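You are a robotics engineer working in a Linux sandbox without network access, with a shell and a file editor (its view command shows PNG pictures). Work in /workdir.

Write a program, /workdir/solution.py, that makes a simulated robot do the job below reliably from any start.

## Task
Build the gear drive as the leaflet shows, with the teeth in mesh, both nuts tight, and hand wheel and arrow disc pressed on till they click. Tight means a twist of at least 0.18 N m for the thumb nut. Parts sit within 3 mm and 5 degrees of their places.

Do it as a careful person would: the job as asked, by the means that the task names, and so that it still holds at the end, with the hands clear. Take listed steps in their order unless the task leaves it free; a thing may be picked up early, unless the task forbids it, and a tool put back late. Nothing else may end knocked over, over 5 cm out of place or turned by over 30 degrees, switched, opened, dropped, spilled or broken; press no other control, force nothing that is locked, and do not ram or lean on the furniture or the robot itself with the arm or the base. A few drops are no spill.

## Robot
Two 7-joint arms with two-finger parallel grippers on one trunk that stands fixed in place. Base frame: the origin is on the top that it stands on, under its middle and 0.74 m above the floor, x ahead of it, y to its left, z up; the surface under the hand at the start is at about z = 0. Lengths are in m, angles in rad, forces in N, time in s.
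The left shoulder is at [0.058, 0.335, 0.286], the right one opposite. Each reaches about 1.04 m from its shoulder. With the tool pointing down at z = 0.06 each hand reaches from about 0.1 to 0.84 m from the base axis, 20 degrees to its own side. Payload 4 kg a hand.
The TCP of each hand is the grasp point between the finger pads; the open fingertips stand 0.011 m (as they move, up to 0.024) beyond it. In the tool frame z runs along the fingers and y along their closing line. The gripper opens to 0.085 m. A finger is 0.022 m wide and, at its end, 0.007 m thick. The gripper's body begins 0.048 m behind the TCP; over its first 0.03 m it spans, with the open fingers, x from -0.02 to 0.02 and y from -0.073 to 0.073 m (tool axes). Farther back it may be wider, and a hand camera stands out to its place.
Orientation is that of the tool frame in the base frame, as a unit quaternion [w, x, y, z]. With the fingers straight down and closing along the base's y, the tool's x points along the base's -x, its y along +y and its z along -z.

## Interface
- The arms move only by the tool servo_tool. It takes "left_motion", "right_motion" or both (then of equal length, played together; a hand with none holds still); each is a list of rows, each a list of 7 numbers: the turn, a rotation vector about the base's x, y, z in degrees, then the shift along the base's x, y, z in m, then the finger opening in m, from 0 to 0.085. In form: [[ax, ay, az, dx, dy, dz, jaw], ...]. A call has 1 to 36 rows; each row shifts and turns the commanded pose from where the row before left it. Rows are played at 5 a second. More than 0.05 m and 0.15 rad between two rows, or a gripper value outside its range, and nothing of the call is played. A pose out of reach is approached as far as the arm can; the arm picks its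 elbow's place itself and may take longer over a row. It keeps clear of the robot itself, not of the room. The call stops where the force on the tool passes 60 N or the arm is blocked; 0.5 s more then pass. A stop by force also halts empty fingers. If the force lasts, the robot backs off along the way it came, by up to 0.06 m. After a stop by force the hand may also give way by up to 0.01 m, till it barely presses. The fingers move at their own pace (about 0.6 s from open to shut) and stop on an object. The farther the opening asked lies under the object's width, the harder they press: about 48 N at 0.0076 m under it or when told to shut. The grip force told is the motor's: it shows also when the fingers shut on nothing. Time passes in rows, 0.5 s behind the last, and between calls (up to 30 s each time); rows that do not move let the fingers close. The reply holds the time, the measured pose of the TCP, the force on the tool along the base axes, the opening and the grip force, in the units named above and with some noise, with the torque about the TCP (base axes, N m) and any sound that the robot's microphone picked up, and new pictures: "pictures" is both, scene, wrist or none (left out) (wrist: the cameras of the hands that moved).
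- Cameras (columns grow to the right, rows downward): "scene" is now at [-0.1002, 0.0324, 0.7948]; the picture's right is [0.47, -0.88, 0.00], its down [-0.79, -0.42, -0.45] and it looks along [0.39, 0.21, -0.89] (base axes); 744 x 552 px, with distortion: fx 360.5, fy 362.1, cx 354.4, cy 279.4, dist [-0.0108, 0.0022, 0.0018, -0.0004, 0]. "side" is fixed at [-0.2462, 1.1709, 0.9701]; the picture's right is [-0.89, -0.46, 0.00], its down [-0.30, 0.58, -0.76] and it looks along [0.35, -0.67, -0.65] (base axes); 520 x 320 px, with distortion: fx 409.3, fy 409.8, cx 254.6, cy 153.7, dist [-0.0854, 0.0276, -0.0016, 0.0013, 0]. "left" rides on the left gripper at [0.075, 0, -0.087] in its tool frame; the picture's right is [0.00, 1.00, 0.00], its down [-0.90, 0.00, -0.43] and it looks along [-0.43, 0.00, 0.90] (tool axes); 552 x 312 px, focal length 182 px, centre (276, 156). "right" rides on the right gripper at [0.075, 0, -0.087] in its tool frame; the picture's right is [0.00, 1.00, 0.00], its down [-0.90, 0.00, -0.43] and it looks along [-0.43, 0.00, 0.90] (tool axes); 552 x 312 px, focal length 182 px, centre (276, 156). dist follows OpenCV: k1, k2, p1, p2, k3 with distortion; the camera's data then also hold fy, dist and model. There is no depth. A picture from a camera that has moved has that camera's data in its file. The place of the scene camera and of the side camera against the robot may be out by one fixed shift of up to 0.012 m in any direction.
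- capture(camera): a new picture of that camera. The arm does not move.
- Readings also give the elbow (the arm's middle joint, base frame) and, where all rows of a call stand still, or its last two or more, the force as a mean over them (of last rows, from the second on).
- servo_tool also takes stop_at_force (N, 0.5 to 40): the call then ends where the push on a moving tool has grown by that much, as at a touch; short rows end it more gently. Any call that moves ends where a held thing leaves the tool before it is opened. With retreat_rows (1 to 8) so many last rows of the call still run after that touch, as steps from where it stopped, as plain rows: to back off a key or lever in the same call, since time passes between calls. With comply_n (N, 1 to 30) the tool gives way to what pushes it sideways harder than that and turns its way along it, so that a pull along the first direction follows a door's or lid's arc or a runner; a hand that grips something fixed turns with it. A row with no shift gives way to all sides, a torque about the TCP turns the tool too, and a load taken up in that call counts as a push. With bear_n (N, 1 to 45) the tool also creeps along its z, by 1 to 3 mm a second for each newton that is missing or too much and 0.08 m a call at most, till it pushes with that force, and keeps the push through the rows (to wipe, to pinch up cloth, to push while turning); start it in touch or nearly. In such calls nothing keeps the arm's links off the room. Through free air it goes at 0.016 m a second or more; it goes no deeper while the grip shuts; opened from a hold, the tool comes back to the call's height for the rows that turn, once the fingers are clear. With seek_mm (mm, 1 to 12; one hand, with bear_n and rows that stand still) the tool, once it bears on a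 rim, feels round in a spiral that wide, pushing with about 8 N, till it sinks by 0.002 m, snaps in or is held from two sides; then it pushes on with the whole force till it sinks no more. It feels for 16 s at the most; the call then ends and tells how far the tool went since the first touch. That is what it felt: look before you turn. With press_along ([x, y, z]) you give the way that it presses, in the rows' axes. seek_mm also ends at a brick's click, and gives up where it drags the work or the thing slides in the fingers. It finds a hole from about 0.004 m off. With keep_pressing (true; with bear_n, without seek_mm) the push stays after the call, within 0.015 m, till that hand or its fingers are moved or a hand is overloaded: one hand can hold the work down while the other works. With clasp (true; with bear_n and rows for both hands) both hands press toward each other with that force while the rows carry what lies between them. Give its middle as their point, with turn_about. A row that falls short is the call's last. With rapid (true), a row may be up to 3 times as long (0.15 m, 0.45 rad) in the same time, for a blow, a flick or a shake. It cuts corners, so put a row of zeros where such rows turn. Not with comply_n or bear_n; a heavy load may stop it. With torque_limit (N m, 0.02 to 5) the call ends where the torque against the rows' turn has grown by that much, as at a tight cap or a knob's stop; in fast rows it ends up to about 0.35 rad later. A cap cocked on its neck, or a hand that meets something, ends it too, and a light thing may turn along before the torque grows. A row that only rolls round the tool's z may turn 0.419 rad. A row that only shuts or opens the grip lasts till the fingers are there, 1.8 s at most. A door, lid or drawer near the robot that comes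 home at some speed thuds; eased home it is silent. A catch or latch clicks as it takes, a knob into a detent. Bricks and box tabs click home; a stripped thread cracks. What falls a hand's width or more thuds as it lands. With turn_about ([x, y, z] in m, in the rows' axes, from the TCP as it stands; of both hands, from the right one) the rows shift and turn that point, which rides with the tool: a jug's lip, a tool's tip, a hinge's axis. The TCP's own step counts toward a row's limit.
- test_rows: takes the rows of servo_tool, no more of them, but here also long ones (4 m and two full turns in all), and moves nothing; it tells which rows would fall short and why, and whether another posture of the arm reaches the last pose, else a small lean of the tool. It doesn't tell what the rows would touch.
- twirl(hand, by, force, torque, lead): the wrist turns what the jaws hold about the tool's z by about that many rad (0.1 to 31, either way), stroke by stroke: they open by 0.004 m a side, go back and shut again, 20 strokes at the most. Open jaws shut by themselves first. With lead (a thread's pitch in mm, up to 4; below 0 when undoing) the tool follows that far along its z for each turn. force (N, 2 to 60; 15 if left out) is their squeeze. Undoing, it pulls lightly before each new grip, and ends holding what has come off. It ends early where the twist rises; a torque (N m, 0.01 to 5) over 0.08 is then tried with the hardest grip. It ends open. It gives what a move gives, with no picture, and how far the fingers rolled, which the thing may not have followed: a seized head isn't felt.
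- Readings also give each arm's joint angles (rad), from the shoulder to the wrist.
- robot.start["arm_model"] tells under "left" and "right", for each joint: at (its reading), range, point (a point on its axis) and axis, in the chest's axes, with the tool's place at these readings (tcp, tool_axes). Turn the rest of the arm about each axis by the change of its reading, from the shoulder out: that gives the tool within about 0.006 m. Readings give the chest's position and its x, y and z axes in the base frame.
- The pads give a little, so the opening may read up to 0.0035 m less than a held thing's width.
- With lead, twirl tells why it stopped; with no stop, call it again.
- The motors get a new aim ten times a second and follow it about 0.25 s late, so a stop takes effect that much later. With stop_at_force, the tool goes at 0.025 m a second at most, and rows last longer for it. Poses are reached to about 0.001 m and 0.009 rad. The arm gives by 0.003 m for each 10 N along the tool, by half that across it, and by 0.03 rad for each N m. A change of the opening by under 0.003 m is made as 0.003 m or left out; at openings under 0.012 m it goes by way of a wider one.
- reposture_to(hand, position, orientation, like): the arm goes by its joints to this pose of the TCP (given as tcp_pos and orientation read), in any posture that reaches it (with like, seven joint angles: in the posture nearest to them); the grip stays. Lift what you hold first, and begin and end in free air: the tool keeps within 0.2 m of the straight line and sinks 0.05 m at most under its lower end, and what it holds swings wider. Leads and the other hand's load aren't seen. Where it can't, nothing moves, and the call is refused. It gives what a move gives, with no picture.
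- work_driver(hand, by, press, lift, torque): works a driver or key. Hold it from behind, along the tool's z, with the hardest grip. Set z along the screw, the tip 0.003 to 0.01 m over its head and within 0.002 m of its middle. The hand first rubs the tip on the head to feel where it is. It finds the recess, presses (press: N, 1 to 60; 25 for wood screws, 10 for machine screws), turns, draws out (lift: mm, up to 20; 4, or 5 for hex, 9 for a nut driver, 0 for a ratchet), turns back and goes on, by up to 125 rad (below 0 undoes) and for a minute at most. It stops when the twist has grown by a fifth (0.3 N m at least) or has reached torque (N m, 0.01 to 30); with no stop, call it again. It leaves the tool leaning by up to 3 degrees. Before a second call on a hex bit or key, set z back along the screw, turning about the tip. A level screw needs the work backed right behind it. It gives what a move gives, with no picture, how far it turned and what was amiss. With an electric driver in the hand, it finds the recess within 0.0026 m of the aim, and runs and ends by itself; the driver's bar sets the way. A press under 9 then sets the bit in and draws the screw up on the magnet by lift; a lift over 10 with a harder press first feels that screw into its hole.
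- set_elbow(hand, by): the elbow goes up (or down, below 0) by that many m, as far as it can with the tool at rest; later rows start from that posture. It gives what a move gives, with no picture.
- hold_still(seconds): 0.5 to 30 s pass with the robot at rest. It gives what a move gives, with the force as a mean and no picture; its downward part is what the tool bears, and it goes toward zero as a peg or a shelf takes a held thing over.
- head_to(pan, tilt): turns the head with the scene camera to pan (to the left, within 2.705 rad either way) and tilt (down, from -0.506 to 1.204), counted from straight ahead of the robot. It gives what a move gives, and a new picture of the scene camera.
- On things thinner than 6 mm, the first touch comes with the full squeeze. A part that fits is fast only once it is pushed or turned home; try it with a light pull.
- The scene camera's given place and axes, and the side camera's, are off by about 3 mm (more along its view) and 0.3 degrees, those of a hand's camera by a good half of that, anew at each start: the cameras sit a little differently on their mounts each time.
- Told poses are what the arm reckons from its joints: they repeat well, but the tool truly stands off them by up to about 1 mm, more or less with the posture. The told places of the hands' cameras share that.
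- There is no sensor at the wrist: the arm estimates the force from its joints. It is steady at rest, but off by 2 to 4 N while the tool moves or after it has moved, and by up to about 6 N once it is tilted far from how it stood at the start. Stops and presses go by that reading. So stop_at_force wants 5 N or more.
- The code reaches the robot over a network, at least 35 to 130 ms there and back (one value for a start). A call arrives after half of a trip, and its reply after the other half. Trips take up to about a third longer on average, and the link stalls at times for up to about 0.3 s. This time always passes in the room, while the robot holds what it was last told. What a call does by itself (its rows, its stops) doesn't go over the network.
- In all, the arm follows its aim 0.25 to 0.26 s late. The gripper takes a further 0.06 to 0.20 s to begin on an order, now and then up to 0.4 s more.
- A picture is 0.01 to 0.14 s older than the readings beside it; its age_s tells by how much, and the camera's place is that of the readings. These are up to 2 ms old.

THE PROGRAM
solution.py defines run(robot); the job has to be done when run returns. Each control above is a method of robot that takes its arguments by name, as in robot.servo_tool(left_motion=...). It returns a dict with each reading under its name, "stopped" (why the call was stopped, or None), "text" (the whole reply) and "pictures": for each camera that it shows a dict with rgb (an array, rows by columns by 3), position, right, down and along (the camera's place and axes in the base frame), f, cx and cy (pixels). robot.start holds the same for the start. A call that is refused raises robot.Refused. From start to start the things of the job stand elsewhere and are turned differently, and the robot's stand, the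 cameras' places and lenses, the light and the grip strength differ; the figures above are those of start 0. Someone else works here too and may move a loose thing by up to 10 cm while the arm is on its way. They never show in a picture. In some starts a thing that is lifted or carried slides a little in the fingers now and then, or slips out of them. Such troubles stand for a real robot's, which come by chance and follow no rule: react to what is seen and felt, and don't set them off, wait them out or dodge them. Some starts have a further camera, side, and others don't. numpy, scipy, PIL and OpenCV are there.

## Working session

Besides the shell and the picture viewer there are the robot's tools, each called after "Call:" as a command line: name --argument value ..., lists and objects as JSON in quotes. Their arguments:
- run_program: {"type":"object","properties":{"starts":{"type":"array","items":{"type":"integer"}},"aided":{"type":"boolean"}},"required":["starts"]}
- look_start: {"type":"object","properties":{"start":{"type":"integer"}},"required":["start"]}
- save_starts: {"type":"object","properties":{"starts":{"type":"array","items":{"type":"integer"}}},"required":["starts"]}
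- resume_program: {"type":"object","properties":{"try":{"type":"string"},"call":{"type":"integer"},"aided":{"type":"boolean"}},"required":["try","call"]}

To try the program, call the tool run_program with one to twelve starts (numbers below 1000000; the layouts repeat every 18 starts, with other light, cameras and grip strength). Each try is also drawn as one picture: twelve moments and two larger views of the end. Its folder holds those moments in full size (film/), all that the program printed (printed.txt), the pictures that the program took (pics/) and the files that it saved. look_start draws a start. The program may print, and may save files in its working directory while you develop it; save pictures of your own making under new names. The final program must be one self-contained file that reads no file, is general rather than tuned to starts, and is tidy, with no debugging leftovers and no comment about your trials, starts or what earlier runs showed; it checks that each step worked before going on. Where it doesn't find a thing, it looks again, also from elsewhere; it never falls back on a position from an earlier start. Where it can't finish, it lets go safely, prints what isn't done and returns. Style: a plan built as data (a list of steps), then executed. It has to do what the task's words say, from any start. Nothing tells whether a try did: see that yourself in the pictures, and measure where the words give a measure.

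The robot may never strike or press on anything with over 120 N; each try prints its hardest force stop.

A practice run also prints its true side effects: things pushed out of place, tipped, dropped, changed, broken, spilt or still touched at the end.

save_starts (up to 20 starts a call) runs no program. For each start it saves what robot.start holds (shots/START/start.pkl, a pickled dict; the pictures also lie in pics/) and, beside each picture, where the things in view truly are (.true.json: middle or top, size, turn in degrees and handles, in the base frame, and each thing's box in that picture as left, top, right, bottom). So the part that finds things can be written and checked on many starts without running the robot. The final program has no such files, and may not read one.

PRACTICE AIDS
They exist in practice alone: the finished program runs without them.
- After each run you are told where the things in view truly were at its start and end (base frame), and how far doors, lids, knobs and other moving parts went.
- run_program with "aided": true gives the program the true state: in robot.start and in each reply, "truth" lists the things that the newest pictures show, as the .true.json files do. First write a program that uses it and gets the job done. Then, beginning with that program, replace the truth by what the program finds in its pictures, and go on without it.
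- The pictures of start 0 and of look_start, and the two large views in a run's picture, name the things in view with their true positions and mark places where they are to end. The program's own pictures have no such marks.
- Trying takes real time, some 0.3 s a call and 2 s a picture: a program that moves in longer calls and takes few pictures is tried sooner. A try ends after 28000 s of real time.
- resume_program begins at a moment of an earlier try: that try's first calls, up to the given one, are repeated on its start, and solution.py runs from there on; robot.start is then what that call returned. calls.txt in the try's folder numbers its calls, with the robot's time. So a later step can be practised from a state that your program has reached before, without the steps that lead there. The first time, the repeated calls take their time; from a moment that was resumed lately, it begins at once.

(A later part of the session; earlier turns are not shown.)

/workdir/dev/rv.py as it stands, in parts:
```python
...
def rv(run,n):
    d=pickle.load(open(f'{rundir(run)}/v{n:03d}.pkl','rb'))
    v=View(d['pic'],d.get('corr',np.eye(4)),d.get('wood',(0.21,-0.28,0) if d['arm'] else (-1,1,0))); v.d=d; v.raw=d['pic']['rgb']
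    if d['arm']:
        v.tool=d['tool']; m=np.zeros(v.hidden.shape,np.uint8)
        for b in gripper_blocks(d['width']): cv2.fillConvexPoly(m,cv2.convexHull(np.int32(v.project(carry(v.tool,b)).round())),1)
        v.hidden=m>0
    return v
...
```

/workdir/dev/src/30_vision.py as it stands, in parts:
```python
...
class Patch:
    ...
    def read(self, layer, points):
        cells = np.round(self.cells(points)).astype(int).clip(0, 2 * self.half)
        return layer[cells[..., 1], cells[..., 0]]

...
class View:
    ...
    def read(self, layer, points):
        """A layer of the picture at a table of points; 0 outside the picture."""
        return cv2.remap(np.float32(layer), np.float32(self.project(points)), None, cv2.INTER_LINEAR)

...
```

Call:
run_program --starts '[312,313,314,315,316,317,318,319,320,321,322,323]' --aided true

```text
start 312: the program ran to its end; ended at 1551 s after 721 calls; force stops 0; side effects: none; picture: runs/032_start312/film.png
truly, at the start (base frame, m): gear drive bed middle [0.365, 0.248, 0.031], turned 18.0 degrees; red pinion middle [0.633, 0.4, 0.03], turned -135.0 degrees; yellow double gear middle [0.516, 0.403, 0.015], turned -135.0 degrees; green double gear middle [0.571, 0.465, 0.015], turned -135.0 degrees; blue gear middle [0.578, 0.344, 0.02], turned -135.0 degrees; short spacer middle [0.425, 0.552, 0.005], turned -176.0 degrees; short spacer middle [0.368, 0.53, 0.005], turned 176.0 degrees; tall spacer middle [0.46, 0.501, 0.015], turned -163.0 degrees; bridge bar middle [0.138, 0.007, 0.016], turned -45.0 degrees; thumb nut middle [0.092, 0.256, 0.008], turned -35.0 degrees; thumb nut middle [0.14, 0.179, 0.013], turned 23.0 degrees; orange hand wheel middle [0.263, -0.007, 0.02],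 turned 50.0 degrees; black arrow disc middle [0.203, 0.051, 0.011], turned 9.0 degrees; gear drive leaflet middle [0.548, 0.047, 0.133], turned -136.0 degrees; gear tray middle [0.544, 0.431, 0.006], turned -135.0 degrees; teal t-shirt middle [0.728, 0.669, 0.044], its own corners (two of the hem, then the upper outer ends) [[0.656, 0.73, 0.003], [0.748, 0.675, 0.002], [0.58, 0.635, 0.012], [0.721, 0.76, 0.001]], the middle of its top edge [0.783, 0.569, 0.005], 12% lying open
truly, at the end (base frame, m): gear drive bed middle [0.365, 0.248, 0.031], turned 19.0 degrees; red pinion middle [0.308, 0.229, 0.037], turned -131.0 degrees; yellow double gear middle [0.345, 0.241, 0.022], turned -17.0 degrees; green double gear middle [0.384, 0.254, 0.032], turned -161.0 degrees; blue gear middle [0.422, 0.267, 0.047], turned 145.0 degrees; short spacer middle [0.345, 0.241, 0.036], turned -155.0 degrees; short spacer middle [0.384, 0.254, 0.017], turned 87.0 degrees; tall spacer middle [0.422, 0.267, 0.022], turned 145.0 degrees; bridge bar middle [0.365, 0.247, 0.046], turned 19.0 degrees; thumb nut middle [0.26, 0.213, 0.056], turned -142.0 degrees; thumb nut middle [0.469, 0.283, 0.056], turned -82.0 degrees; orange hand wheel middle [0.308, 0.229, 0.067], turned 19.0 degrees; black arrow disc middle [0.422, 0.267, 0.058], turned 19.0 degrees
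mount the red pinion at -60 mm: practice drop
mount the yellow double gear at -20 mm: practice drop
mount the hand wheel at -60 mm: practice drop
mount the arrow disc at +60 mm: practice drop
The gear drive is built.

start 313: the program ran to its end; ended at 1090 s after 603 calls; force stops 0; side effects: none; picture: runs/032_start313/film.png
truly, at the start (base frame, m): gear drive bed middle [0.253, 0.032, 0.031], turned -174.0 degrees; red pinion middle [0.365, 0.28, 0.03], turned -90.0 degrees; yellow double gear middle [0.28, 0.2, 0.015], turned -90.0 degrees; green double gear middle [0.275, 0.282, 0.015], turned -90.0 degrees; blue gear middle [0.365, 0.202, 0.02], turned -90.0 degrees; short spacer middle [0.142, 0.276, 0.005], turned -31.0 degrees; short spacer middle [0.028, 0.203, 0.005], turned -151.0 degrees; tall spacer middle [0.181, 0.215, 0.015], turned 31.0 degrees; bridge bar middle [0.295, -0.346, 0.016], turned 0.0 degrees; thumb nut middle [0.055, -0.22, 0.008], turned 81.0 degrees; thumb nut middle [0.185, -0.261, 0.013], turned 94.0 degrees; orange hand wheel middle [0.39, -0.275, 0.02], turned 113.0 degrees; black arrow disc middle [0.301, -0.286, 0.011], turned -54.0 degrees; gear drive leaflet middle [0.529, 0.031, 0.133], turned -90.0 degrees; gear tray middle [0.28, 0.24, 0.006], turned -90.0 degrees; fittings tray middle [0.295, -0.29, 0.007], turned -90.0 degrees
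truly, at the end (base frame, m): gear drive bed middle [0.253, 0.033, 0.031], turned -173.0 degrees; yellow double gear middle [0.272, 0.035, 0.022], turned -1.0 degrees; green double gear middle [0.233, 0.03, 0.032], turned -149.0 degrees; blue gear middle [0.193, 0.026, 0.047], turned -45.0 degrees; tall spacer middle [0.193, 0.025, 0.022], turned 19.0 degrees; bridge bar middle [0.252, 0.033, 0.046], turned 7.0 degrees; thumb nut middle [0.362, 0.045, 0.056], turned 20.0 degrees; thumb nut middle [0.143, 0.02, 0.056], turned -140.0 degrees; orange hand wheel middle [0.312, 0.04, 0.067], turned -174.0 degrees; black arrow disc middle [0.193, 0.026, 0.058], turned -174.0 degrees; teal t-shirt middle [0.242, 0.538, 0.044], its own corners (two of the hem, then the upper outer ends) [[0.148, 0.53, 0.003], [0.252, 0.556, 0.002], [0.161, 0.409, 0.012], [0.173, 0.597, 0.001]], the middle of its top edge [0.352, 0.506, 0.005], 12% lying open
mount the yellow double gear at -20 mm: practice drop
mount the bridge bar at +0 mm: practice drop
mount the thumb nut at +110 mm: practice drop
mount the hand wheel at -60 mm: practice drop
The gear drive is built.

start 314: the program ran to its end; ended at 1451 s after 749 calls; force stops 0; side effects: none; picture: runs/032_start314/film.png
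truly, at the start (base frame, m): gear drive bed middle [0.385, 0.304, 0.031], turned -32.0 degrees; red pinion middle [0.633, 0.4, 0.03], turned -135.0 degrees; yellow double gear middle [0.516, 0.403, 0.015], turned -135.0 degrees; green double gear middle [0.571, 0.465, 0.015], turned -135.0 degrees; blue gear middle [0.578, 0.344, 0.02], turned -135.0 degrees; short spacer middle [0.433, 0.456, 0.01], turned 178.0 degrees; short spacer middle [0.416, 0.624, 0.005], turned -91.0 degrees; tall spacer middle [0.384, 0.498, 0.01], turned -146.0 degrees; bridge bar middle [0.134, 0.021, 0.016], turned -44.0 degrees; thumb nut middle [0.12, 0.108, 0.013], turned 31.0 degrees; thumb nut middle [0.09, 0.149, 0.013], turned 127.0 degrees; orange hand wheel middle [0.223, 0.018, 0.02], turned -148.0 degrees; black arrow disc middle [0.202, 0.112, 0.011], turned 92.0 degrees; gear drive leaflet middle [0.498, 0.002, 0.133], turned -136.0 degrees; fittings tray middle [0.173, 0.061, 0.007], turned -134.0 degrees; gear tray middle [0.544, 0.431, 0.006], turned -135.0 degrees
truly, at the end (base frame, m): gear drive bed middle [0.384, 0.305, 0.031], turned -31.0 degrees; red pinion middle [0.333, 0.336, 0.037], turned -128.0 degrees; yellow double gear middle [0.368, 0.315, 0.022], turned -172.0 degrees; green double gear middle [0.402, 0.294, 0.032], turned -55.0 degrees; blue gear middle [0.436, 0.273, 0.047], turned -35.0 degrees; short spacer middle [0.368, 0.315, 0.036], turned 129.0 degrees; short spacer middle [0.402, 0.295, 0.017], turned -14.0 degrees; tall spacer middle [0.436, 0.274, 0.022], turned -63.0 degrees; bridge bar middle [0.385, 0.305, 0.046], turned -32.0 degrees; thumb nut middle [0.291, 0.362, 0.056], turned -64.0 degrees; thumb nut middle [0.478, 0.247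, 0.056], turned 42.0 degrees; orange hand wheel middle [0.333, 0.336, 0.067], turned -31.0 degrees; black arrow disc middle [0.436, 0.273, 0.058], turned -32.0 degrees
mount the tall spacer at +60 mm: practice drop
mount the green double gear at +20 mm: practice drop
mount the green double gear at +20 mm: the green double gear has slipped in the fingers
mount the blue gear at +60 mm: practice drop
mount the thumb nut at +110 mm: the bed has moved
mount the arrow disc at +60 mm: practice drop
The gear drive is built.

start 315: the program ran to its end; ended at 1305 s after 627 calls; force stops 0; side effects: none; picture: runs/032_start315/film.png
truly, at the start (base frame, m): gear drive bed middle [0.196, 0.069, 0.031], turned 171.0 degrees; red pinion middle [0.365, 0.33, 0.03], turned -90.0 degrees; yellow double gear middle [0.28, 0.25, 0.015], turned -90.0 degrees; green double gear middle [0.275, 0.332, 0.015], turned -90.0 degrees; blue gear middle [0.365, 0.252, 0.02], turned -90.0 degrees; short spacer middle [0.18, 0.262, 0.01], turned -74.0 degrees; short spacer middle [0.01, 0.252, 0.005], turned -113.0 degrees; tall spacer middle [0.112, 0.213, 0.01], turned -132.0 degrees; bridge bar middle [0.295, -0.296, 0.016], turned 0.0 degrees; thumb nut middle [0.045, -0.18, 0.008], turned 156.0 degrees; thumb nut middle [0.176, -0.253, 0.013], turned -70.0 degrees; orange hand wheel middle [0.385, -0.219, 0.02], turned 31.0 degrees; black arrow disc middle [0.283, -0.205, 0.011], turned -90.0 degrees; gear drive leaflet middle [0.553, 0.029, 0.133], turned -89.0 degrees; gear tray middle [0.28, 0.29, 0.006], turned -90.0 degrees; fittings tray middle [0.295, -0.24, 0.007], turned -90.0 degrees
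truly, at the end (base frame, m): gear drive bed middle [0.196, 0.069, 0.031], turned 171.0 degrees; red pinion middle [0.256, 0.06, 0.037], turned -171.0 degrees; yellow double gear middle [0.216, 0.066, 0.022], turned -19.0 degrees; green double gear middle [0.176, 0.072, 0.032], turned -56.0 degrees; blue gear middle [0.136, 0.078, 0.047], turned -70.0 degrees; short spacer middle [0.216, 0.066, 0.036], turned -24.0 degrees; short spacer middle [0.176, 0.072, 0.017], turned -74.0 degrees; tall spacer middle [0.137, 0.078, 0.022], turned -176.0 degrees; bridge bar middle [0.197, 0.069, 0.046], turned -9.0 degrees; thumb nut middle [0.087, 0.086, 0.056], turned -61.0 degrees; thumb nut middle [0.305, 0.052, 0.056], turned -100.0 degrees; orange hand wheel middle [0.256, 0.06, 0.067], turned 172.0 degrees; black arrow disc middle [0.136, 0.078, 0.058], turned 172.0 degrees; teal t-shirt middle [0.242, 0.588, 0.044], its own corners (two of the hem, then the upper outer ends) [[0.148, 0.58, 0.003], [0.252, 0.606, 0.002], [0.161, 0.459, 0.012], [0.173, 0.647, 0.001]], the middle of its top edge [0.352, 0.556, 0.005], 12% lying open
mount the short spacer at -20 mm: practice drop
mount the green double gear at +20 mm: practice drop
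mount the thumb nut at -110 mm: practice drop
mount the thumb nut at +110 mm: practice drop
The gear drive is built.

start 316: the program ran to its end; ended at 4018 s after 1324 calls; force stops 0; side effects: none; picture: runs/032_start316/film.png
truly, at the start (base frame, m): gear drive bed middle [0.283, 0.049, 0.031], turned 159.0 degrees; red pinion middle [0.415, 0.28, 0.03], turned -90.0 degrees; yellow double gear middle [0.33, 0.2, 0.015], turned -90.0 degrees; green double gear middle [0.325, 0.282, 0.015], turned -90.0 degrees; blue gear middle [0.415, 0.202, 0.02], turned -90.0 degrees; short spacer middle [0.154, 0.296, 0.005], turned 41.0 degrees; short spacer middle [0.195, 0.318, 0.005], turned 48.0 degrees; tall spacer middle [0.106, 0.234, 0.01], turned 170.0 degrees; bridge bar middle [0.345, -0.346, 0.016], turned 0.0 degrees; thumb nut middle [0.162, -0.277, 0.008], turned -1.0 degrees; thumb nut middle [0.22, -0.276, 0.013], turned -84.0 degrees; orange hand wheel middle [0.444, -0.288, 0.02], turned 18.0 degrees; black arrow disc middle [0.35, -0.277, 0.011], turned 14.0 degrees; gear tray middle [0.33, 0.24, 0.006], turned -90.0 degrees; gear drive leaflet middle [0.595, -0.02, 0.133], turned -90.0 degrees; fittings tray middle [0.345, -0.29, 0.007], turned -90.0 degrees
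truly, at the end (base frame, m): gear drive bed middle [0.283, 0.049, 0.031], turned 160.0 degrees; red pinion middle [0.34, 0.029, 0.037], turned -92.0 degrees; yellow double gear middle [0.302, 0.042, 0.022], turned -68.0 degrees; green double gear middle [0.265, 0.057, 0.032], turned 134.0 degrees; blue gear middle [0.227, 0.07, 0.047], turned -77.0 degrees; tall spacer middle [0.227, 0.071, 0.022], turned 168.0 degrees; bridge bar middle [0.284, 0.05, 0.046], turned -20.0 degrees; thumb nut middle [0.107, 0.09, 0.013], turned -112.0 degrees; thumb nut middle [0.386, 0.011, 0.056], turned -46.0 degrees; orange hand wheel middle [0.444, -0.288, 0.02], turned 18.0 degrees; black arrow disc middle [0.328, -0.277, 0.011], turned 24.0 degrees; teal t-shirt middle [0.292, 0.538, 0.044], its own corners (two of the hem, then the upper outer ends) [[0.198, 0.53, 0.003], [0.302, 0.556, 0.002], [0.211, 0.409, 0.012], [0.223, 0.597, 0.001]], the middle of its top edge [0.402, 0.506, 0.005], 12% lying open
mount the green double gear at +20 mm: practice drop
mount the bridge bar at +0 mm: practice drop
mount the thumb nut at +110 mm: practice drop
mount the thumb nut at +110 mm: no arm can bring the thumb nut to its place
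mount the thumb nut at +110 mm: the fingers did not close on the thumb nut
mount the thumb nut at +110 mm: the fingers did not close on the thumb nut
mount the thumb nut at +110 mm: no arm can bring the thumb nut to its place
mount the thumb nut at +110 mm: the fingers did not close on the thumb nut
mount the thumb nut at +110 mm: no arm can bring the thumb nut to its place
mount the thumb nut at +110 mm: the thumb nut is nowhere to be seen
mount the thumb nut at +110 mm: the thumb nut is nowhere to be seen
mount the thumb nut at +110 mm: no arm can bring the thumb nut to its place
mount the thumb nut at +110 mm: no arm can bring the thumb nut to its place
mount the thumb nut at +110 mm: no arm can bring the thumb nut to its place
Not done: mount the thumb nut at +110 mm; tighten the thumb nut at +110 mm; mount the hand wheel at -60 mm; press the hand wheel at -60 mm; mount the arrow disc at +60 mm; press the arrow disc at +60 mm

start 317: the program ran to its end; ended at 1540 s after 742 calls; force stops 0; side effects: none; picture: runs/032_start317/film.png
truly, at the start (base frame, m): gear drive bed middle [0.271, 0.047, 0.031], turned 0.0 degrees; red pinion middle [0.415, 0.38, 0.03], turned -90.0 degrees; yellow double gear middle [0.33, 0.3, 0.015], turned -90.0 degrees; green double gear middle [0.325, 0.382, 0.015], turned -90.0 degrees; blue gear middle [0.415, 0.302, 0.02], turned -90.0 degrees; short spacer middle [0.232, 0.316, 0.01], turned -9.0 degrees; short spacer middle [0.172, 0.38, 0.005], turned -118.0 degrees; tall spacer middle [0.111, 0.271, 0.01], turned -83.0 degrees; bridge bar middle [0.345, -0.246, 0.016], turned 0.0 degrees; thumb nut middle [0.131, -0.152, 0.008], turned -109.0 degrees; thumb nut middle [0.085, -0.207, 0.008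], turned -52.0 degrees; orange hand wheel middle [0.425, -0.155, 0.02], turned -90.0 degrees; black arrow disc middle [0.302, -0.151, 0.011], turned -82.0 degrees; gear drive leaflet middle [0.595, 0.08, 0.133], turned -90.0 degrees; gear tray middle [0.33, 0.34, 0.006], turned -90.0 degrees; fittings tray middle [0.345, -0.19, 0.007], turned -90.0 degrees
truly, at the end (base frame, m): gear drive bed middle [0.271, 0.047, 0.031], turned -1.0 degrees; red pinion middle [0.211, 0.047, 0.037], turned -156.0 degrees; yellow double gear middle [0.251, 0.047, 0.022], turned -141.0 degrees; green double gear middle [0.291, 0.046, 0.032], turned -61.0 degrees; blue gear middle [0.33, 0.046, 0.047], turned -53.0 degrees; short spacer middle [0.29, 0.047, 0.017], turned -9.0 degrees; short spacer middle [0.251, 0.047, 0.036], turned 154.0 degrees; bridge bar middle [0.271, 0.047, 0.046], turned -1.0 degrees; thumb nut middle [0.381, 0.046, 0.056], turned -138.0 degrees; thumb nut middle [0.161, 0.048, 0.056], turned -50.0 degrees; orange hand wheel middle [0.211, 0.047, 0.067], turned -1.0 degrees; black arrow disc middle [0.33, 0.046, 0.058], turned -1.0 degrees; teal t-shirt middle [0.292, 0.638, 0.044], its own corners (two of the hem, then the upper outer ends) [[0.198, 0.63, 0.003], [0.302, 0.656, 0.002], [0.211, 0.509, 0.012], [0.223, 0.697, 0.001]], the middle of its top edge [0.402, 0.606, 0.005], 12% lying open
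mount the short spacer at +20 mm: the right arm was stopped on its way (stopped in row 11 (right hand): the held thing left the tool; the commanded pose is now the measured one)
mount the short spacer at +20 mm: the short spacer is not at its place
mount the short spacer at +20 mm: the short spacer is not where it was
mount the short spacer at -20 mm: the fingers did not close on the short spacer
mount the short spacer at -20 mm: the fingers did not close on the short spacer
mount the short spacer at -20 mm: the fingers met something beside the short spacer
mount the short spacer at -20 mm: practice drop
mount the green double gear at +20 mm: practice drop
mount the bridge bar at +0 mm: practice drop
mount the arrow disc at +60 mm: practice drop
The gear drive is built.

start 318: the program ran to its end; ended at 1439 s after 716 calls; force stops 0; side effects: none; picture: runs/032_start318/film.png
truly, at the start (base frame, m): gear drive bed middle [0.306, -0.159, 0.031], turned 7.0 degrees; red pinion middle [0.415, 0.23, 0.03], turned -90.0 degrees; yellow double gear middle [0.33, 0.15, 0.015], turned -90.0 degrees; green double gear middle [0.325, 0.232, 0.015], turned -90.0 degrees; blue gear middle [0.415, 0.152, 0.02], turned -90.0 degrees; short spacer middle [0.155, 0.124, 0.005], turned -162.0 degrees; short spacer middle [0.125, 0.222, 0.005], turned 139.0 degrees; tall spacer middle [0.081, 0.167, 0.01], turned -28.0 degrees; bridge bar middle [0.345, -0.396, 0.016], turned 0.0 degrees; thumb nut middle [0.113, -0.252, 0.008], turned 138.0 degrees; thumb nut middle [0.24, -0.293, 0.013], turned 101.0 degrees; orange hand wheel middle [0.408, -0.329, 0.02], turned 49.0 degrees; black arrow disc middle [0.324, -0.271, 0.011], turned 138.0 degrees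; gear drive leaflet middle [0.599, -0.051, 0.133], turned -91.0 degrees; gear tray middle [0.33, 0.19, 0.006], turned -90.0 degrees; fittings tray middle [0.345, -0.34, 0.007], turned -90.0 degrees
truly, at the end (base frame, m): gear drive bed middle [0.306, -0.158, 0.031], turned 7.0 degrees; red pinion middle [0.246, -0.165, 0.037], turned -157.0 degrees; yellow double gear middle [0.286, -0.16, 0.022], turned -4.0 degrees; green double gear middle [0.326, -0.156, 0.032], turned -24.0 degrees; blue gear middle [0.366, -0.152, 0.047], turned -11.0 degrees; short spacer middle [0.326, -0.156, 0.017], turned 114.0 degrees; short spacer middle [0.286, -0.161, 0.036], turned 126.0 degrees; tall spacer middle [0.366, -0.151, 0.022], turned -58.0 degrees; bridge bar middle [0.305, -0.158, 0.046], turned 6.0 degrees; thumb nut middle [0.415, -0.146, 0.056], turned 34.0 degrees; thumb nut middle [0.197, -0.171, 0.056], turned 110.0 degrees; orange hand wheel middle [0.246, -0.165, 0.067], turned 7.0 degrees; black arrow disc middle [0.366, -0.152, 0.058], turned 7.0 degrees; teal t-shirt middle [0.292, 0.488, 0.044], its own corners (two of the hem, then the upper outer ends) [[0.198, 0.48, 0.003], [0.302, 0.506, 0.002], [0.211, 0.359, 0.012], [0.223, 0.547, 0.001]], the middle of its top edge [0.402, 0.456, 0.005], 12% lying open
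mount the tall spacer at +60 mm: practice drop
mount the tall spacer at +60 mm: the tall spacer is not where it was
mount the yellow double gear at -20 mm: practice drop
mount the blue gear at +60 mm: practice drop
mount the bridge bar at +0 mm: the right arm was stopped on its way (stopped in row 5 (right hand): the held thing left the tool; the commanded pose is now the measured one)
mount the thumb nut at +110 mm: practice drop
The gear drive is built.

start 319: the program ran to its end; ended at 1352 s after 721 calls; force stops 0; side effects: none; picture: runs/032_start319/film.png
truly, at the start (base frame, m): gear drive bed middle [0.303, -0.161, 0.031], turned -13.0 degrees; red pinion middle [0.415, 0.18, 0.03], turned -90.0 degrees; yellow double gear middle [0.33, 0.1, 0.015], turned -90.0 degrees; green double gear middle [0.325, 0.182, 0.015], turned -90.0 degrees; blue gear middle [0.415, 0.102, 0.02], turned -90.0 degrees; short spacer middle [0.173, 0.177, 0.005], turned -66.0 degrees; short spacer middle [0.235, 0.235, 0.005], turned -11.0 degrees; tall spacer middle [0.111, 0.19, 0.01], turned -175.0 degrees; bridge bar middle [0.332, -0.431, 0.016], turned 1.0 degrees; thumb nut middle [0.21, -0.334, 0.013], turned -159.0 degrees; thumb nut middle [0.148, -0.392, 0.008], turned 68.0 degrees; orange hand wheel middle [0.407, -0.369, 0.02], turned -137.0 degrees; black arrow disc middle [0.329, -0.36, 0.011], turned -147.0 degrees; gear drive leaflet middle [0.588, -0.124, 0.133], turned -89.0 degrees; fittings tray middle [0.331, -0.375, 0.007], turned -89.0 degrees; gear tray middle [0.33, 0.14, 0.006], turned -90.0 degrees
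truly, at the end (base frame, m): gear drive bed middle [0.303, -0.16, 0.031], turned -13.0 degrees; red pinion middle [0.245, -0.147, 0.037], turned -67.0 degrees; yellow double gear middle [0.283, -0.156, 0.022], turned -34.0 degrees; green double gear middle [0.323, -0.165, 0.032], turned -35.0 degrees; blue gear middle [0.362, -0.174, 0.047], turned -72.0 degrees; short spacer middle [0.322, -0.165, 0.017], turned -108.0 degrees; short spacer middle [0.283, -0.156, 0.036], turned -23.0 degrees; tall spacer middle [0.362, -0.174, 0.022], turned -170.0 degrees; bridge bar middle [0.303, -0.16, 0.046], turned -13.0 degrees; thumb nut middle [0.196, -0.136, 0.056], turned 178.0 degrees; thumb nut middle [0.41, -0.185, 0.056], turned -88.0 degrees; orange hand wheel middle [0.245, -0.147, 0.067], turned -13.0 degrees; black arrow disc middle [0.362, -0.174, 0.058], turned -14.0 degrees; teal t-shirt middle [0.292, 0.438, 0.044], its own corners (two of the hem, then the upper outer ends) [[0.198, 0.43, 0.003], [0.302, 0.456, 0.002], [0.211, 0.309, 0.012], [0.223, 0.497, 0.001]], the middle of its top edge [0.402, 0.406, 0.005], 12% lying open
mount the red pinion at -60 mm: practice drop
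mount the yellow double gear at -20 mm: practice drop
mount the short spacer at -20 mm: practice drop
tighten the thumb nut at +110 mm: the bed has moved
mount the arrow disc at +60 mm: practice drop
The gear drive is built.

start 320: the program ran to its end; ended at 1002 s after 536 calls; force stops 0; side effects: none; picture: runs/032_start320/film.png
truly, at the start (base frame, m): gear drive bed middle [0.326, 0.012, 0.031], turned 9.0 degrees; red pinion middle [0.415, 0.28, 0.03], turned -90.0 degrees; yellow double gear middle [0.33, 0.2, 0.015], turned -90.0 degrees; green double gear middle [0.325, 0.282, 0.015], turned -90.0 degrees; blue gear middle [0.415, 0.202, 0.02], turned -90.0 degrees; short spacer middle [0.051, 0.163, 0.005], turned -32.0 degrees; short spacer middle [0.228, 0.257, 0.01], turned 137.0 degrees; tall spacer middle [0.164, 0.171, 0.01], turned 30.0 degrees; bridge bar middle [0.345, -0.346, 0.016], turned 0.0 degrees; thumb nut middle [0.191, -0.214, 0.008], turned -147.0 degrees; thumb nut middle [0.237, -0.3, 0.013], turned 9.0 degrees; orange hand wheel middle [0.364, -0.245, 0.02], turned 12.0 degrees; black arrow disc middle [0.286, -0.226, 0.011], turned 79.0 degrees; gear drive leaflet middle [0.599, -0.075, 0.133], turned -90.0 degrees; fittings tray middle [0.345, -0.29, 0.007], turned -90.0 degrees; gear tray middle [0.33, 0.24, 0.006], turned -90.0 degrees
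truly, at the end (base frame, m): gear drive bed middle [0.326, 0.013, 0.031], turned 9.0 degrees; red pinion middle [0.267, 0.004, 0.037], turned -163.0 degrees; yellow double gear middle [0.306, 0.01, 0.022], turned 131.0 degrees; green double gear middle [0.345, 0.017, 0.032], turned -11.0 degrees; blue gear middle [0.385, 0.023, 0.047], turned -52.0 degrees; tall spacer middle [0.386, 0.023, 0.022], turned 39.0 degrees; bridge bar middle [0.326, 0.013, 0.046], turned 8.0 degrees; thumb nut middle [0.435, 0.03, 0.056], turned -156.0 degrees; thumb nut middle [0.217, -0.003, 0.056], turned 17.0 degrees; orange hand wheel middle [0.267, 0.004, 0.067], turned 8.0 degrees; black arrow disc middle [0.385, 0.023, 0.058], turned 10.0 degrees; teal t-shirt middle [0.292, 0.538, 0.044], its own corners (two of the hem, then the upper outer ends) [[0.198, 0.53, 0.003], [0.302, 0.556, 0.002], [0.211, 0.409, 0.012], [0.223, 0.597, 0.001]], the middle of its top edge [0.402, 0.506, 0.005], 12% lying open
mount the yellow double gear at -20 mm: practice drop
mount the short spacer at -20 mm: practice drop
mount the hand wheel at -60 mm: practice drop
mount the arrow disc at +60 mm: practice drop
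The gear drive is built.

start 321: the program ran to its end; ended at 1134 s after 569 calls; force stops 0; side effects: none; picture: runs/032_start321/film.png
truly, at the start (base frame, m): gear drive bed middle [0.338, -0.145, 0.031], turned -13.0 degrees; red pinion middle [0.415, 0.18, 0.03], turned -90.0 degrees; yellow double gear middle [0.33, 0.1, 0.015], turned -90.0 degrees; green double gear middle [0.325, 0.182, 0.015], turned -90.0 degrees; blue gear middle [0.415, 0.102, 0.02], turned -90.0 degrees; short spacer middle [0.221, 0.235, 0.005], turned -83.0 degrees; short spacer middle [0.141, 0.085, 0.005], turned -31.0 degrees; tall spacer middle [0.077, 0.125, 0.01], turned -26.0 degrees; bridge bar middle [0.345, -0.446, 0.016], turned 0.0 degrees; thumb nut middle [0.176, -0.347, 0.008], turned -75.0 degrees; thumb nut middle [0.25, -0.388, 0.013], turned -90.0 degrees; orange hand wheel middle [0.425, -0.355, 0.02], turned -90.0 degrees; black arrow disc middle [0.309, -0.385, 0.011], turned -65.0 degrees; fittings tray middle [0.345, -0.39, 0.007], turned -90.0 degrees; gear drive leaflet middle [0.602, -0.108, 0.133], turned -90.0 degrees; gear tray middle [0.33, 0.14, 0.006], turned -90.0 degrees
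truly, at the end (base frame, m): gear drive bed middle [0.337, -0.147, 0.031], turned -13.0 degrees; red pinion middle [0.279, -0.134, 0.037], turned -85.0 degrees; yellow double gear middle [0.318, -0.142, 0.022], turned -42.0 degrees; green double gear middle [0.357, -0.151, 0.032], turned -50.0 degrees; blue gear middle [0.396, -0.16, 0.047], turned -62.0 degrees; short spacer middle [0.318, -0.143, 0.036], turned -158.0 degrees; short spacer middle [0.357, -0.151, 0.017], turned -63.0 degrees; tall spacer middle [0.396, -0.16, 0.022], turned 41.0 degrees; bridge bar middle [0.338, -0.147, 0.046], turned -12.0 degrees; thumb nut middle [0.23, -0.122, 0.056], turned -25.0 degrees; thumb nut middle [0.445, -0.171, 0.056], turned -62.0 degrees; orange hand wheel middle [0.279, -0.134, 0.067], turned -13.0 degrees; black arrow disc middle [0.396, -0.16, 0.058], turned -14.0 degrees; teal t-shirt middle [0.292, 0.438, 0.044], its own corners (two of the hem, then the upper outer ends) [[0.198, 0.43, 0.003], [0.302, 0.456, 0.002], [0.211, 0.309, 0.012], [0.223, 0.497, 0.001]], the middle of its top edge [0.402, 0.406, 0.005], 12% lying open; fittings tray middle [0.345, -0.39, 0.007], turned -90.0 degrees
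mount the tall spacer at +60 mm: practice drop
mount the short spacer at -20 mm: the fingers met something beside the short spacer
mount the short spacer at -20 mm: practice drop
mount the thumb nut at -110 mm: practice drop
mount the arrow disc at +60 mm: practice drop
The gear drive is built.

start 322: the program ran to its end; ended at 1415 s after 701 calls; force stops 0; side effects: none; picture: runs/032_start322/film.png
truly, at the start (base frame, m): gear drive bed middle [0.317, 0.247, 0.031], turned -61.0 degrees; red pinion middle [0.633, 0.4, 0.03], turned -135.0 degrees; yellow double gear middle [0.516, 0.403, 0.015], turned -135.0 degrees; green double gear middle [0.571, 0.465, 0.015], turned -135.0 degrees; blue gear middle [0.578, 0.344, 0.02], turned -135.0 degrees; short spacer middle [0.496, 0.541, 0.01], turned -35.0 degrees; short spacer middle [0.336, 0.538, 0.005], turned -140.0 degrees; tall spacer middle [0.348, 0.619, 0.01], turned -176.0 degrees; bridge bar middle [0.141, 0.006, 0.016], turned -45.0 degrees; thumb nut middle [0.06, 0.192, 0.008], turned 125.0 degrees; thumb nut middle [0.158, 0.164, 0.013], turned 18.0 degrees; orange hand wheel middle [0.262, 0.014, 0.02], turned -135.0 degrees; black arrow disc middle [0.171, 0.085, 0.011], turned -50.0 degrees; gear drive leaflet middle [0.548, 0.06, 0.133], turned -135.0 degrees; gear tray middle [0.544, 0.431, 0.006], turned -135.0 degrees; fittings tray middle [0.18, 0.046, 0.007], turned -135.0 degrees
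truly, at the end (base frame, m): gear drive bed middle [0.317, 0.247, 0.031], turned -61.0 degrees; red pinion middle [0.288, 0.3, 0.037], turned -127.0 degrees; yellow double gear middle [0.307, 0.265, 0.022], turned -58.0 degrees; green double gear middle [0.327, 0.23, 0.032], turned -27.0 degrees; blue gear middle [0.346, 0.195, 0.047], turned -46.0 degrees; short spacer middle [0.308, 0.265, 0.036], turned -4.0 degrees; short spacer middle [0.327, 0.23, 0.017], turned -137.0 degrees; tall spacer middle [0.346, 0.195, 0.022], turned 127.0 degrees; bridge bar middle [0.317, 0.248, 0.046], turned -62.0 degrees; thumb nut middle [0.264, 0.344, 0.056], turned 97.0 degrees; thumb nut middle [0.37, 0.151, 0.056], turned 86.0 degrees; orange hand wheel middle [0.288, 0.3, 0.067], turned -61.0 degrees; black arrow disc middle [0.346, 0.195, 0.058], turned -60.0 degrees
mount the short spacer at +20 mm: practice drop
mount the short spacer at -20 mm: practice drop
mount the green double gear at +20 mm: practice drop
mount the green double gear at +20 mm: the green double gear has slid too far up the fingers
mount the blue gear at +60 mm: practice drop
The gear drive is built.

start 323: the program ran to its end; ended at 1306 s after 642 calls; force stops 0; side effects: none; picture: runs/032_start323/film.png
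truly, at the start (base frame, m): gear drive bed middle [0.296, -0.16, 0.031], turned 161.0 degrees; red pinion middle [0.415, 0.18, 0.03], turned -90.0 degrees; yellow double gear middle [0.33, 0.1, 0.015], turned -90.0 degrees; green double gear middle [0.325, 0.182, 0.015], turned -90.0 degrees; blue gear middle [0.415, 0.102, 0.02], turned -90.0 degrees; short spacer middle [0.231, 0.236, 0.005], turned 159.0 degrees; short spacer middle [0.136, 0.136, 0.005], turned 88.0 degrees; tall spacer middle [0.099, 0.106, 0.01], turned 143.0 degrees; bridge bar middle [0.345, -0.446, 0.016], turned 0.0 degrees; thumb nut middle [0.152, -0.31, 0.008], turned 146.0 degrees; thumb nut middle [0.127, -0.392, 0.008], turned 146.0 degrees; orange hand wheel middle [0.457, -0.376, 0.02], turned -146.0 degrees; black arrow disc middle [0.322, -0.344, 0.011], turned 77.0 degrees; gear drive leaflet middle [0.595, -0.12, 0.133], turned -90.0 degrees; fittings tray middle [0.345, -0.39, 0.007], turned -90.0 degrees; gear tray middle [0.33, 0.14, 0.006], turned -90.0 degrees
truly, at the end (base frame, m): gear drive bed middle [0.296, -0.159, 0.031], turned 160.0 degrees; red pinion middle [0.353, -0.179, 0.037], turned -86.0 degrees; yellow double gear middle [0.315, -0.165, 0.022], turned 165.0 degrees; green double gear middle [0.277, -0.152, 0.032], turned -42.0 degrees; blue gear middle [0.24, -0.138, 0.047], turned -79.0 degrees; short spacer middle [0.314, -0.165, 0.036], turned -128.0 degrees; short spacer middle [0.278, -0.152, 0.017], turned 85.0 degrees; tall spacer middle [0.24, -0.138, 0.022], turned -165.0 degrees; bridge bar middle [0.296, -0.158, 0.046], turned -20.0 degrees; thumb nut middle [0.4, -0.196, 0.056], turned 62.0 degrees; thumb nut middle [0.192, -0.122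, 0.056], turned -176.0 degrees; orange hand wheel middle [0.353, -0.179, 0.067], turned 161.0 degrees; black arrow disc middle [0.24, -0.138, 0.058], turned 161.0 degrees; teal t-shirt middle [0.292, 0.438, 0.044], its own corners (two of the hem, then the upper outer ends) [[0.198, 0.43, 0.003], [0.302, 0.456, 0.002], [0.211, 0.309, 0.012], [0.223, 0.497, 0.001]], the middle of its top edge [0.402, 0.406, 0.005], 12% lying open
mount the short spacer at +20 mm: practice drop
mount the yellow double gear at -20 mm: practice drop
mount the thumb nut at -110 mm: practice drop
mount the thumb nut at -110 mm: the thumb nut is not at its place
mount the hand wheel at -60 mm: practice drop
The gear drive is built.
```

```bash
cd /workdir; awk '/#### DROP/{b=""} {b=b"\n"$0} END{print b}' runs/032_start316/log.txt | grep -E "####|vs truth|^mount|attitude|grip |another|drawn" | cut -c1-130 | awk '/attitude/{a=a" |"$(NF-6)" "$(NF-4)" "$(NF-2); next} {if(a) print "     "a; a=""; print}' | head -50; echo; sed -n '/left the tool/,/#### DROP/p' runs/032_start317/log.txt | grep -E "####|vs truth|^mount|near|grip |another|drawn" | cut -c1-140 | head -30
```

```text
[  856 c436 p93] #### DROP thumb nut [133.8  21.8 105.2]
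[  859 c439 p94] #### lies [179.6  23.7  13. ] tilt 90 [0.0, 0.026]
[  859 c439 p94] #### lies [-109.4    0.3   56. ] tilt 0 [0.049, 0.064]
mount the thumb nut at +110 mm: practice drop
      |1 0.61 0.28 |89 0.86 0.61 |179 0.62 0.28
[  892 c454 p98]    another way
      |0 0.63 0.28 |90 0.88 0.53 |179 0.64 0.27
[  912 c463 p100]    another way
      |1 0.61 0.35 |89 0.86 0.58 |180 0.62 0.28
[  932 c472 p102]    another way
      |0 0.63 0.26 |90 0.87 0.52 |180 0.64 0.28
[  956 c482 p104]    another way
      |0 0.56 0.29 |90 0.83 0.58 |180 0.57 0.25
[ 1037 c501 p108]    another way
mount the thumb nut at +110 mm: no arm can bring the thumb nut to its place
      |0 0.43 0.26 |90 0.52 0.28 |180 0.42 0.17
[ 1307 c565 p128]    another way
      |0 0.43 0.27 |90 0.50 0.31 |179 0.42 0.18
[ 1334 c578 p131]    vs truth [ -26.4 -289.6  -44.2] spin -0.0 lean 0/0 foot 0.049
mount the thumb nut at +110 mm: the fingers did not close on the thumb nut
      |0 0.42 0.22 |90 0.52 0.27 |180 0.42 0.14
[ 1637 c654 p154]    vs truth [ -36.2 -276.6  -48. ] spin 0.0 lean 89/0 foot 0.049
mount the thumb nut at +110 mm: the fingers did not close on the thumb nut
      |0 0.66 0.26 |90 0.91 0.54 |180 0.67 0.25
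[ 1947 c732 p176]    another way
      |0 0.69 0.30 |90 0.91 0.52 |180 0.71 0.26
[ 1956 c739 p178]    another way
      |0 0.60 0.34 |90 0.84 0.59 |180 0.61 0.27
[ 1978 c748 p180]    another way
      |0 0.64 0.30 |90 0.90 0.54 |180 0.66 0.25
[ 1998 c757 p182]    another way
      |0 0.62 0.33 |90 0.88 0.57 |179 0.63 0.30
[ 2019 c766 p184]    another way
mount the thumb nut at +110 mm: no arm can bring the thumb nut to its place
      |0 0.44 0.22 |90 0.53 0.24 |180 0.44 0.16
[ 2343 c846 p207]    vs truth [ -35.4 -280.1  -37. ] spin -0.0 lean 91/0 foot 0.049
mount the thumb nut at +110 mm: the fingers did not close on the thumb nut
      |0 0.68 0.33 |90 0.91 0.53 |179 0.70 0.22
[ 2441 c871 p215]    another way
      |0 0.61 0.30 |90 0.86 0.58 |180 0.62 0.27
[ 2462 c880 p217]    another way
      |0 0.59 0.38 |90 0.86 0.56 |180 0.60 0.29
[ 2582 c907 p226]    another way
      |0 0.61 0.29 |90 0.88 0.54 |180 0.62 0.23
[ 2604 c917 p228]    another way
      |0 0.62 0.24 |90 0.87 0.55 |180 0.63 0.25
[ 2706 c940 p236]    another way
mount the thumb nut at +110 mm: no arm can bring the thumb nut to its place
      |1 0.60 0.27 |90 0.87 0.61 |179 0.61 0.23
[ 2735 c952 p239]    another way

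mount the short spacer at +20 mm: the right arm was stopped on its way (stopped in row 11 (right hand): the held thing left the tool; the co
[   82 c38 p12]    vs truth [-40.5 -92.7   8.2] spin -0.0 lean 0/108 foot -0.002
[   84 c41 p13]    vs truth [ -79.2 -192.9    8.1] spin -0.0 lean 0/90 foot -0.002
[   86 c44 p14]    vs truth [ -79.5 -192.8    8.5] spin 0.0 lean 0/90 foot -0.002
mount the short spacer at +20 mm: the short spacer is not at its place
[  120 c63 p19]    vs truth [-0.2 -0.5 -0.5] spin -0.4 lean 0/0 foot 0.0
[  126 c66 p20]    near []
[  133 c69 p21]    near []
[  141 c72 p22]    near []
[  178 c75 p23]    near [(0.83, 232, 314, 2)]
mount the short spacer at +20 mm: the short spacer is not where it was
[  198 c86 p26]    near []
[  218 c92 p27]    near [(0.8, 255, 295, 2)]
[  223 c95 p28]    near [(0.83, 254, 296, 2), (0.8, 254, 295, 2), (0.79, 250, 296, 11), (0.75, 254, 296, 2)]
[  234 c102 p30]    vs truth [ 0.6 -0.7  0.1] spin 0.0 lean 0/0 foot 0.005
[  238 c105 p31]    grip [-0.   0.  25.3] [ 0.3 -0.1 25.5] w 0.0176 share 0.53
[  245 c110 p32]    grip check [ 0.  -0.1  0. ] 0.0 w 0.0176 share 0.66 slid [-0.1 -0.1  0.4] 0.67
[  245 c110 p32]    vs truth [-0.1 -0.  -0.6] spin -0.0 lean 0/1 foot 0.062
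[  253 c115 p33]    vs truth [ 0.5 -0.8  0.1] spin 0.0 lean 0/0 foot 0.012
[  260 c118 p34]    near [(0.83, 111, 269, 2)]
[  269 c122 p35]    vs truth [ 0.5 -0.3  0. ] spin 0.0 lean 0/0 foot 0.0
[  273 c125 p36]    grip [ 9.7  0.  29.3] [ 9.8  0.  29.3] w 0.0181 share 0.62
[  281 c130 p37]    grip check [-0.1 -0.1 -0. ] 0.0 w 0.0181 share 0.56 slid [ 0.5 -0.1 -1.3] 0.59
[  281 c130 p37]    vs truth [0.4 0.3 0.1] spin 0.0 lean 0/0 foot 0.055
[  288 c135 p38]    vs truth [0.5 0.5 0.4] spin 0.0 lean 0/0 foot 0.012
[  304 c140 p39]    near [(0.89, 416, 379, 2)]
[  309 c144 p40]    vs truth [-0.1  0.  -1.2] spin -0.5 lean 0/0 foot 0.005
[  314 c147 p41]    grip [ 0.3  0.  41.5] [ 0.7 -0.3 41.8] w 0.0148 share 0.53
[  321 c152 p42]    grip check [-0.1 -0.1  0.2] 0.1 w 0.0148 share 0.51 slid [-0.4 -0.1  1. ] 0.55
[  321 c152 p42]    vs truth [ 0.5  0.4 -1.1] spin -0.4 lean 1/0 foot 0.046
```

```bash
cd /workdir && sed -n '/== mount the short spacer at -20/,/#### DROP/p' runs/032_start317/log.txt | grep -E "####|vs truth|^mount|near|grip |another|drawn|attitude" | cut -c1-120 | grep -v "near \[\]" | head -30; grep -E "c57[0-9] |c65[0-9] " runs/032_start316/log.txt | cut -c1-130 | grep -E "near|again"; cat > tmp/a.py <<'EOF'
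exec(open('dev/rv.py').read()); from show import classes
ims=[rv('032_start316',n).raw[...,::-1] for n in (97,98,129,131)]
cv2.imwrite('tmp/a.png',np.vstack([np.hstack(ims[:2]),np.hstack(ims[2:])]))
EOF
python tmp/a.py
```

```text
[  381 c183 p50]    near [(0.69, 370, 238, 2), (0.68, 369, 237, 2)]
[  388 c187 p51]    vs truth [ 1.8 -1.9 -4.1] spin -0.0 lean 0/90 foot -0.002
mount the short spacer at -20 mm: the fingers did not close on the short spacer
[  414 c198 p52]    near [(0.93, 366, 236, 11), (0.84, 366, 236, 11), (0.69, 371, 236, 2), (0.67, 370, 236, 2)]
[  419 c201 p53]    attitude 0 likeness 0.73 share 0.37 low 5.0
[  419 c201 p53]    attitude 90 likeness 0.97 share 0.63 low 0.2
[  419 c201 p53]    another way
[  433 c207 p54]    near [(0.9, 366, 236, 11), (0.7, 372, 236, 2)]
[  438 c210 p55]    attitude 0 likeness 0.72 share 0.41 low 3.9
[  438 c210 p55]    attitude 89 likeness 0.95 share 0.69 low 1.0
[  438 c210 p55]    another way
[  453 c217 p56]    near [(0.83, 376, 234, 11), (0.72, 504, 278, 11), (0.66, 371, 236, 2)]
[  458 c220 p57]    attitude 0 likeness 0.73 share 0.39 low 5.1
[  458 c220 p57]    attitude 89 likeness 0.96 share 0.70 low 0.4
[  469 c224 p58]    vs truth [ 0.2 -0.8  0.4] spin 0.0 lean 88/90 foot -0.001
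mount the short spacer at -20 mm: the fingers did not close on the short spacer
[  488 c233 p59]    near [(0.92, 376, 238, 11), (0.73, 505, 279, 11), (0.69, 382, 239, 2)]
[  493 c236 p60]    attitude 0 likeness 0.74 share 0.36 low 6.0
[  493 c236 p60]    attitude 90 likeness 0.96 share 0.56 low 0.6
[  504 c240 p61]    vs truth [ 0.3 -1.1  0.1] spin -0.0 lean 89/90 foot -0.002
mount the short spacer at -20 mm: the fingers met something beside the short spacer
[  518 c246 p62]    near [(0.86, 377, 237, 11), (0.68, 381, 239, 2), (0.65, 498, 280, 11)]
[  523 c249 p63]    attitude 0 likeness 0.75 share 0.37 low 6.9
[  523 c249 p63]    attitude 91 likeness 0.95 share 0.66 low 1.4
[  532 c253 p64]    vs truth [ 0.7 -0.1  1.3] spin -0.0 lean 92/90 foot -0.002
[  536 c256 p65]    grip [-1.8  0.  22.7] [-1.7 -0.2 22.8] w 0.0172 share 0.61
[  538 c257 p65]    another way
[  566 c270 p67]    near [(0.81, 298, 174, 2), (0.81, 294, 171, 11), (0.81, 301, 170, 11), (0.79, 299, 175, 2)]
[  572 c273 p68]    attitude 1 likeness 0.86 share 0.83 low 0.1
[  572 c273 p68]    attitude 90 likeness 0.77 share 0.37 low -1.8
[ 1321 c571 p129]    near [(0.48, 371, -274, 15)]
[ 1334 c578 p131]    again [ 1.3 -1.6] share 0.25
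[ 1637 c654 p154]    again [0.  0.7] share 0.36
```

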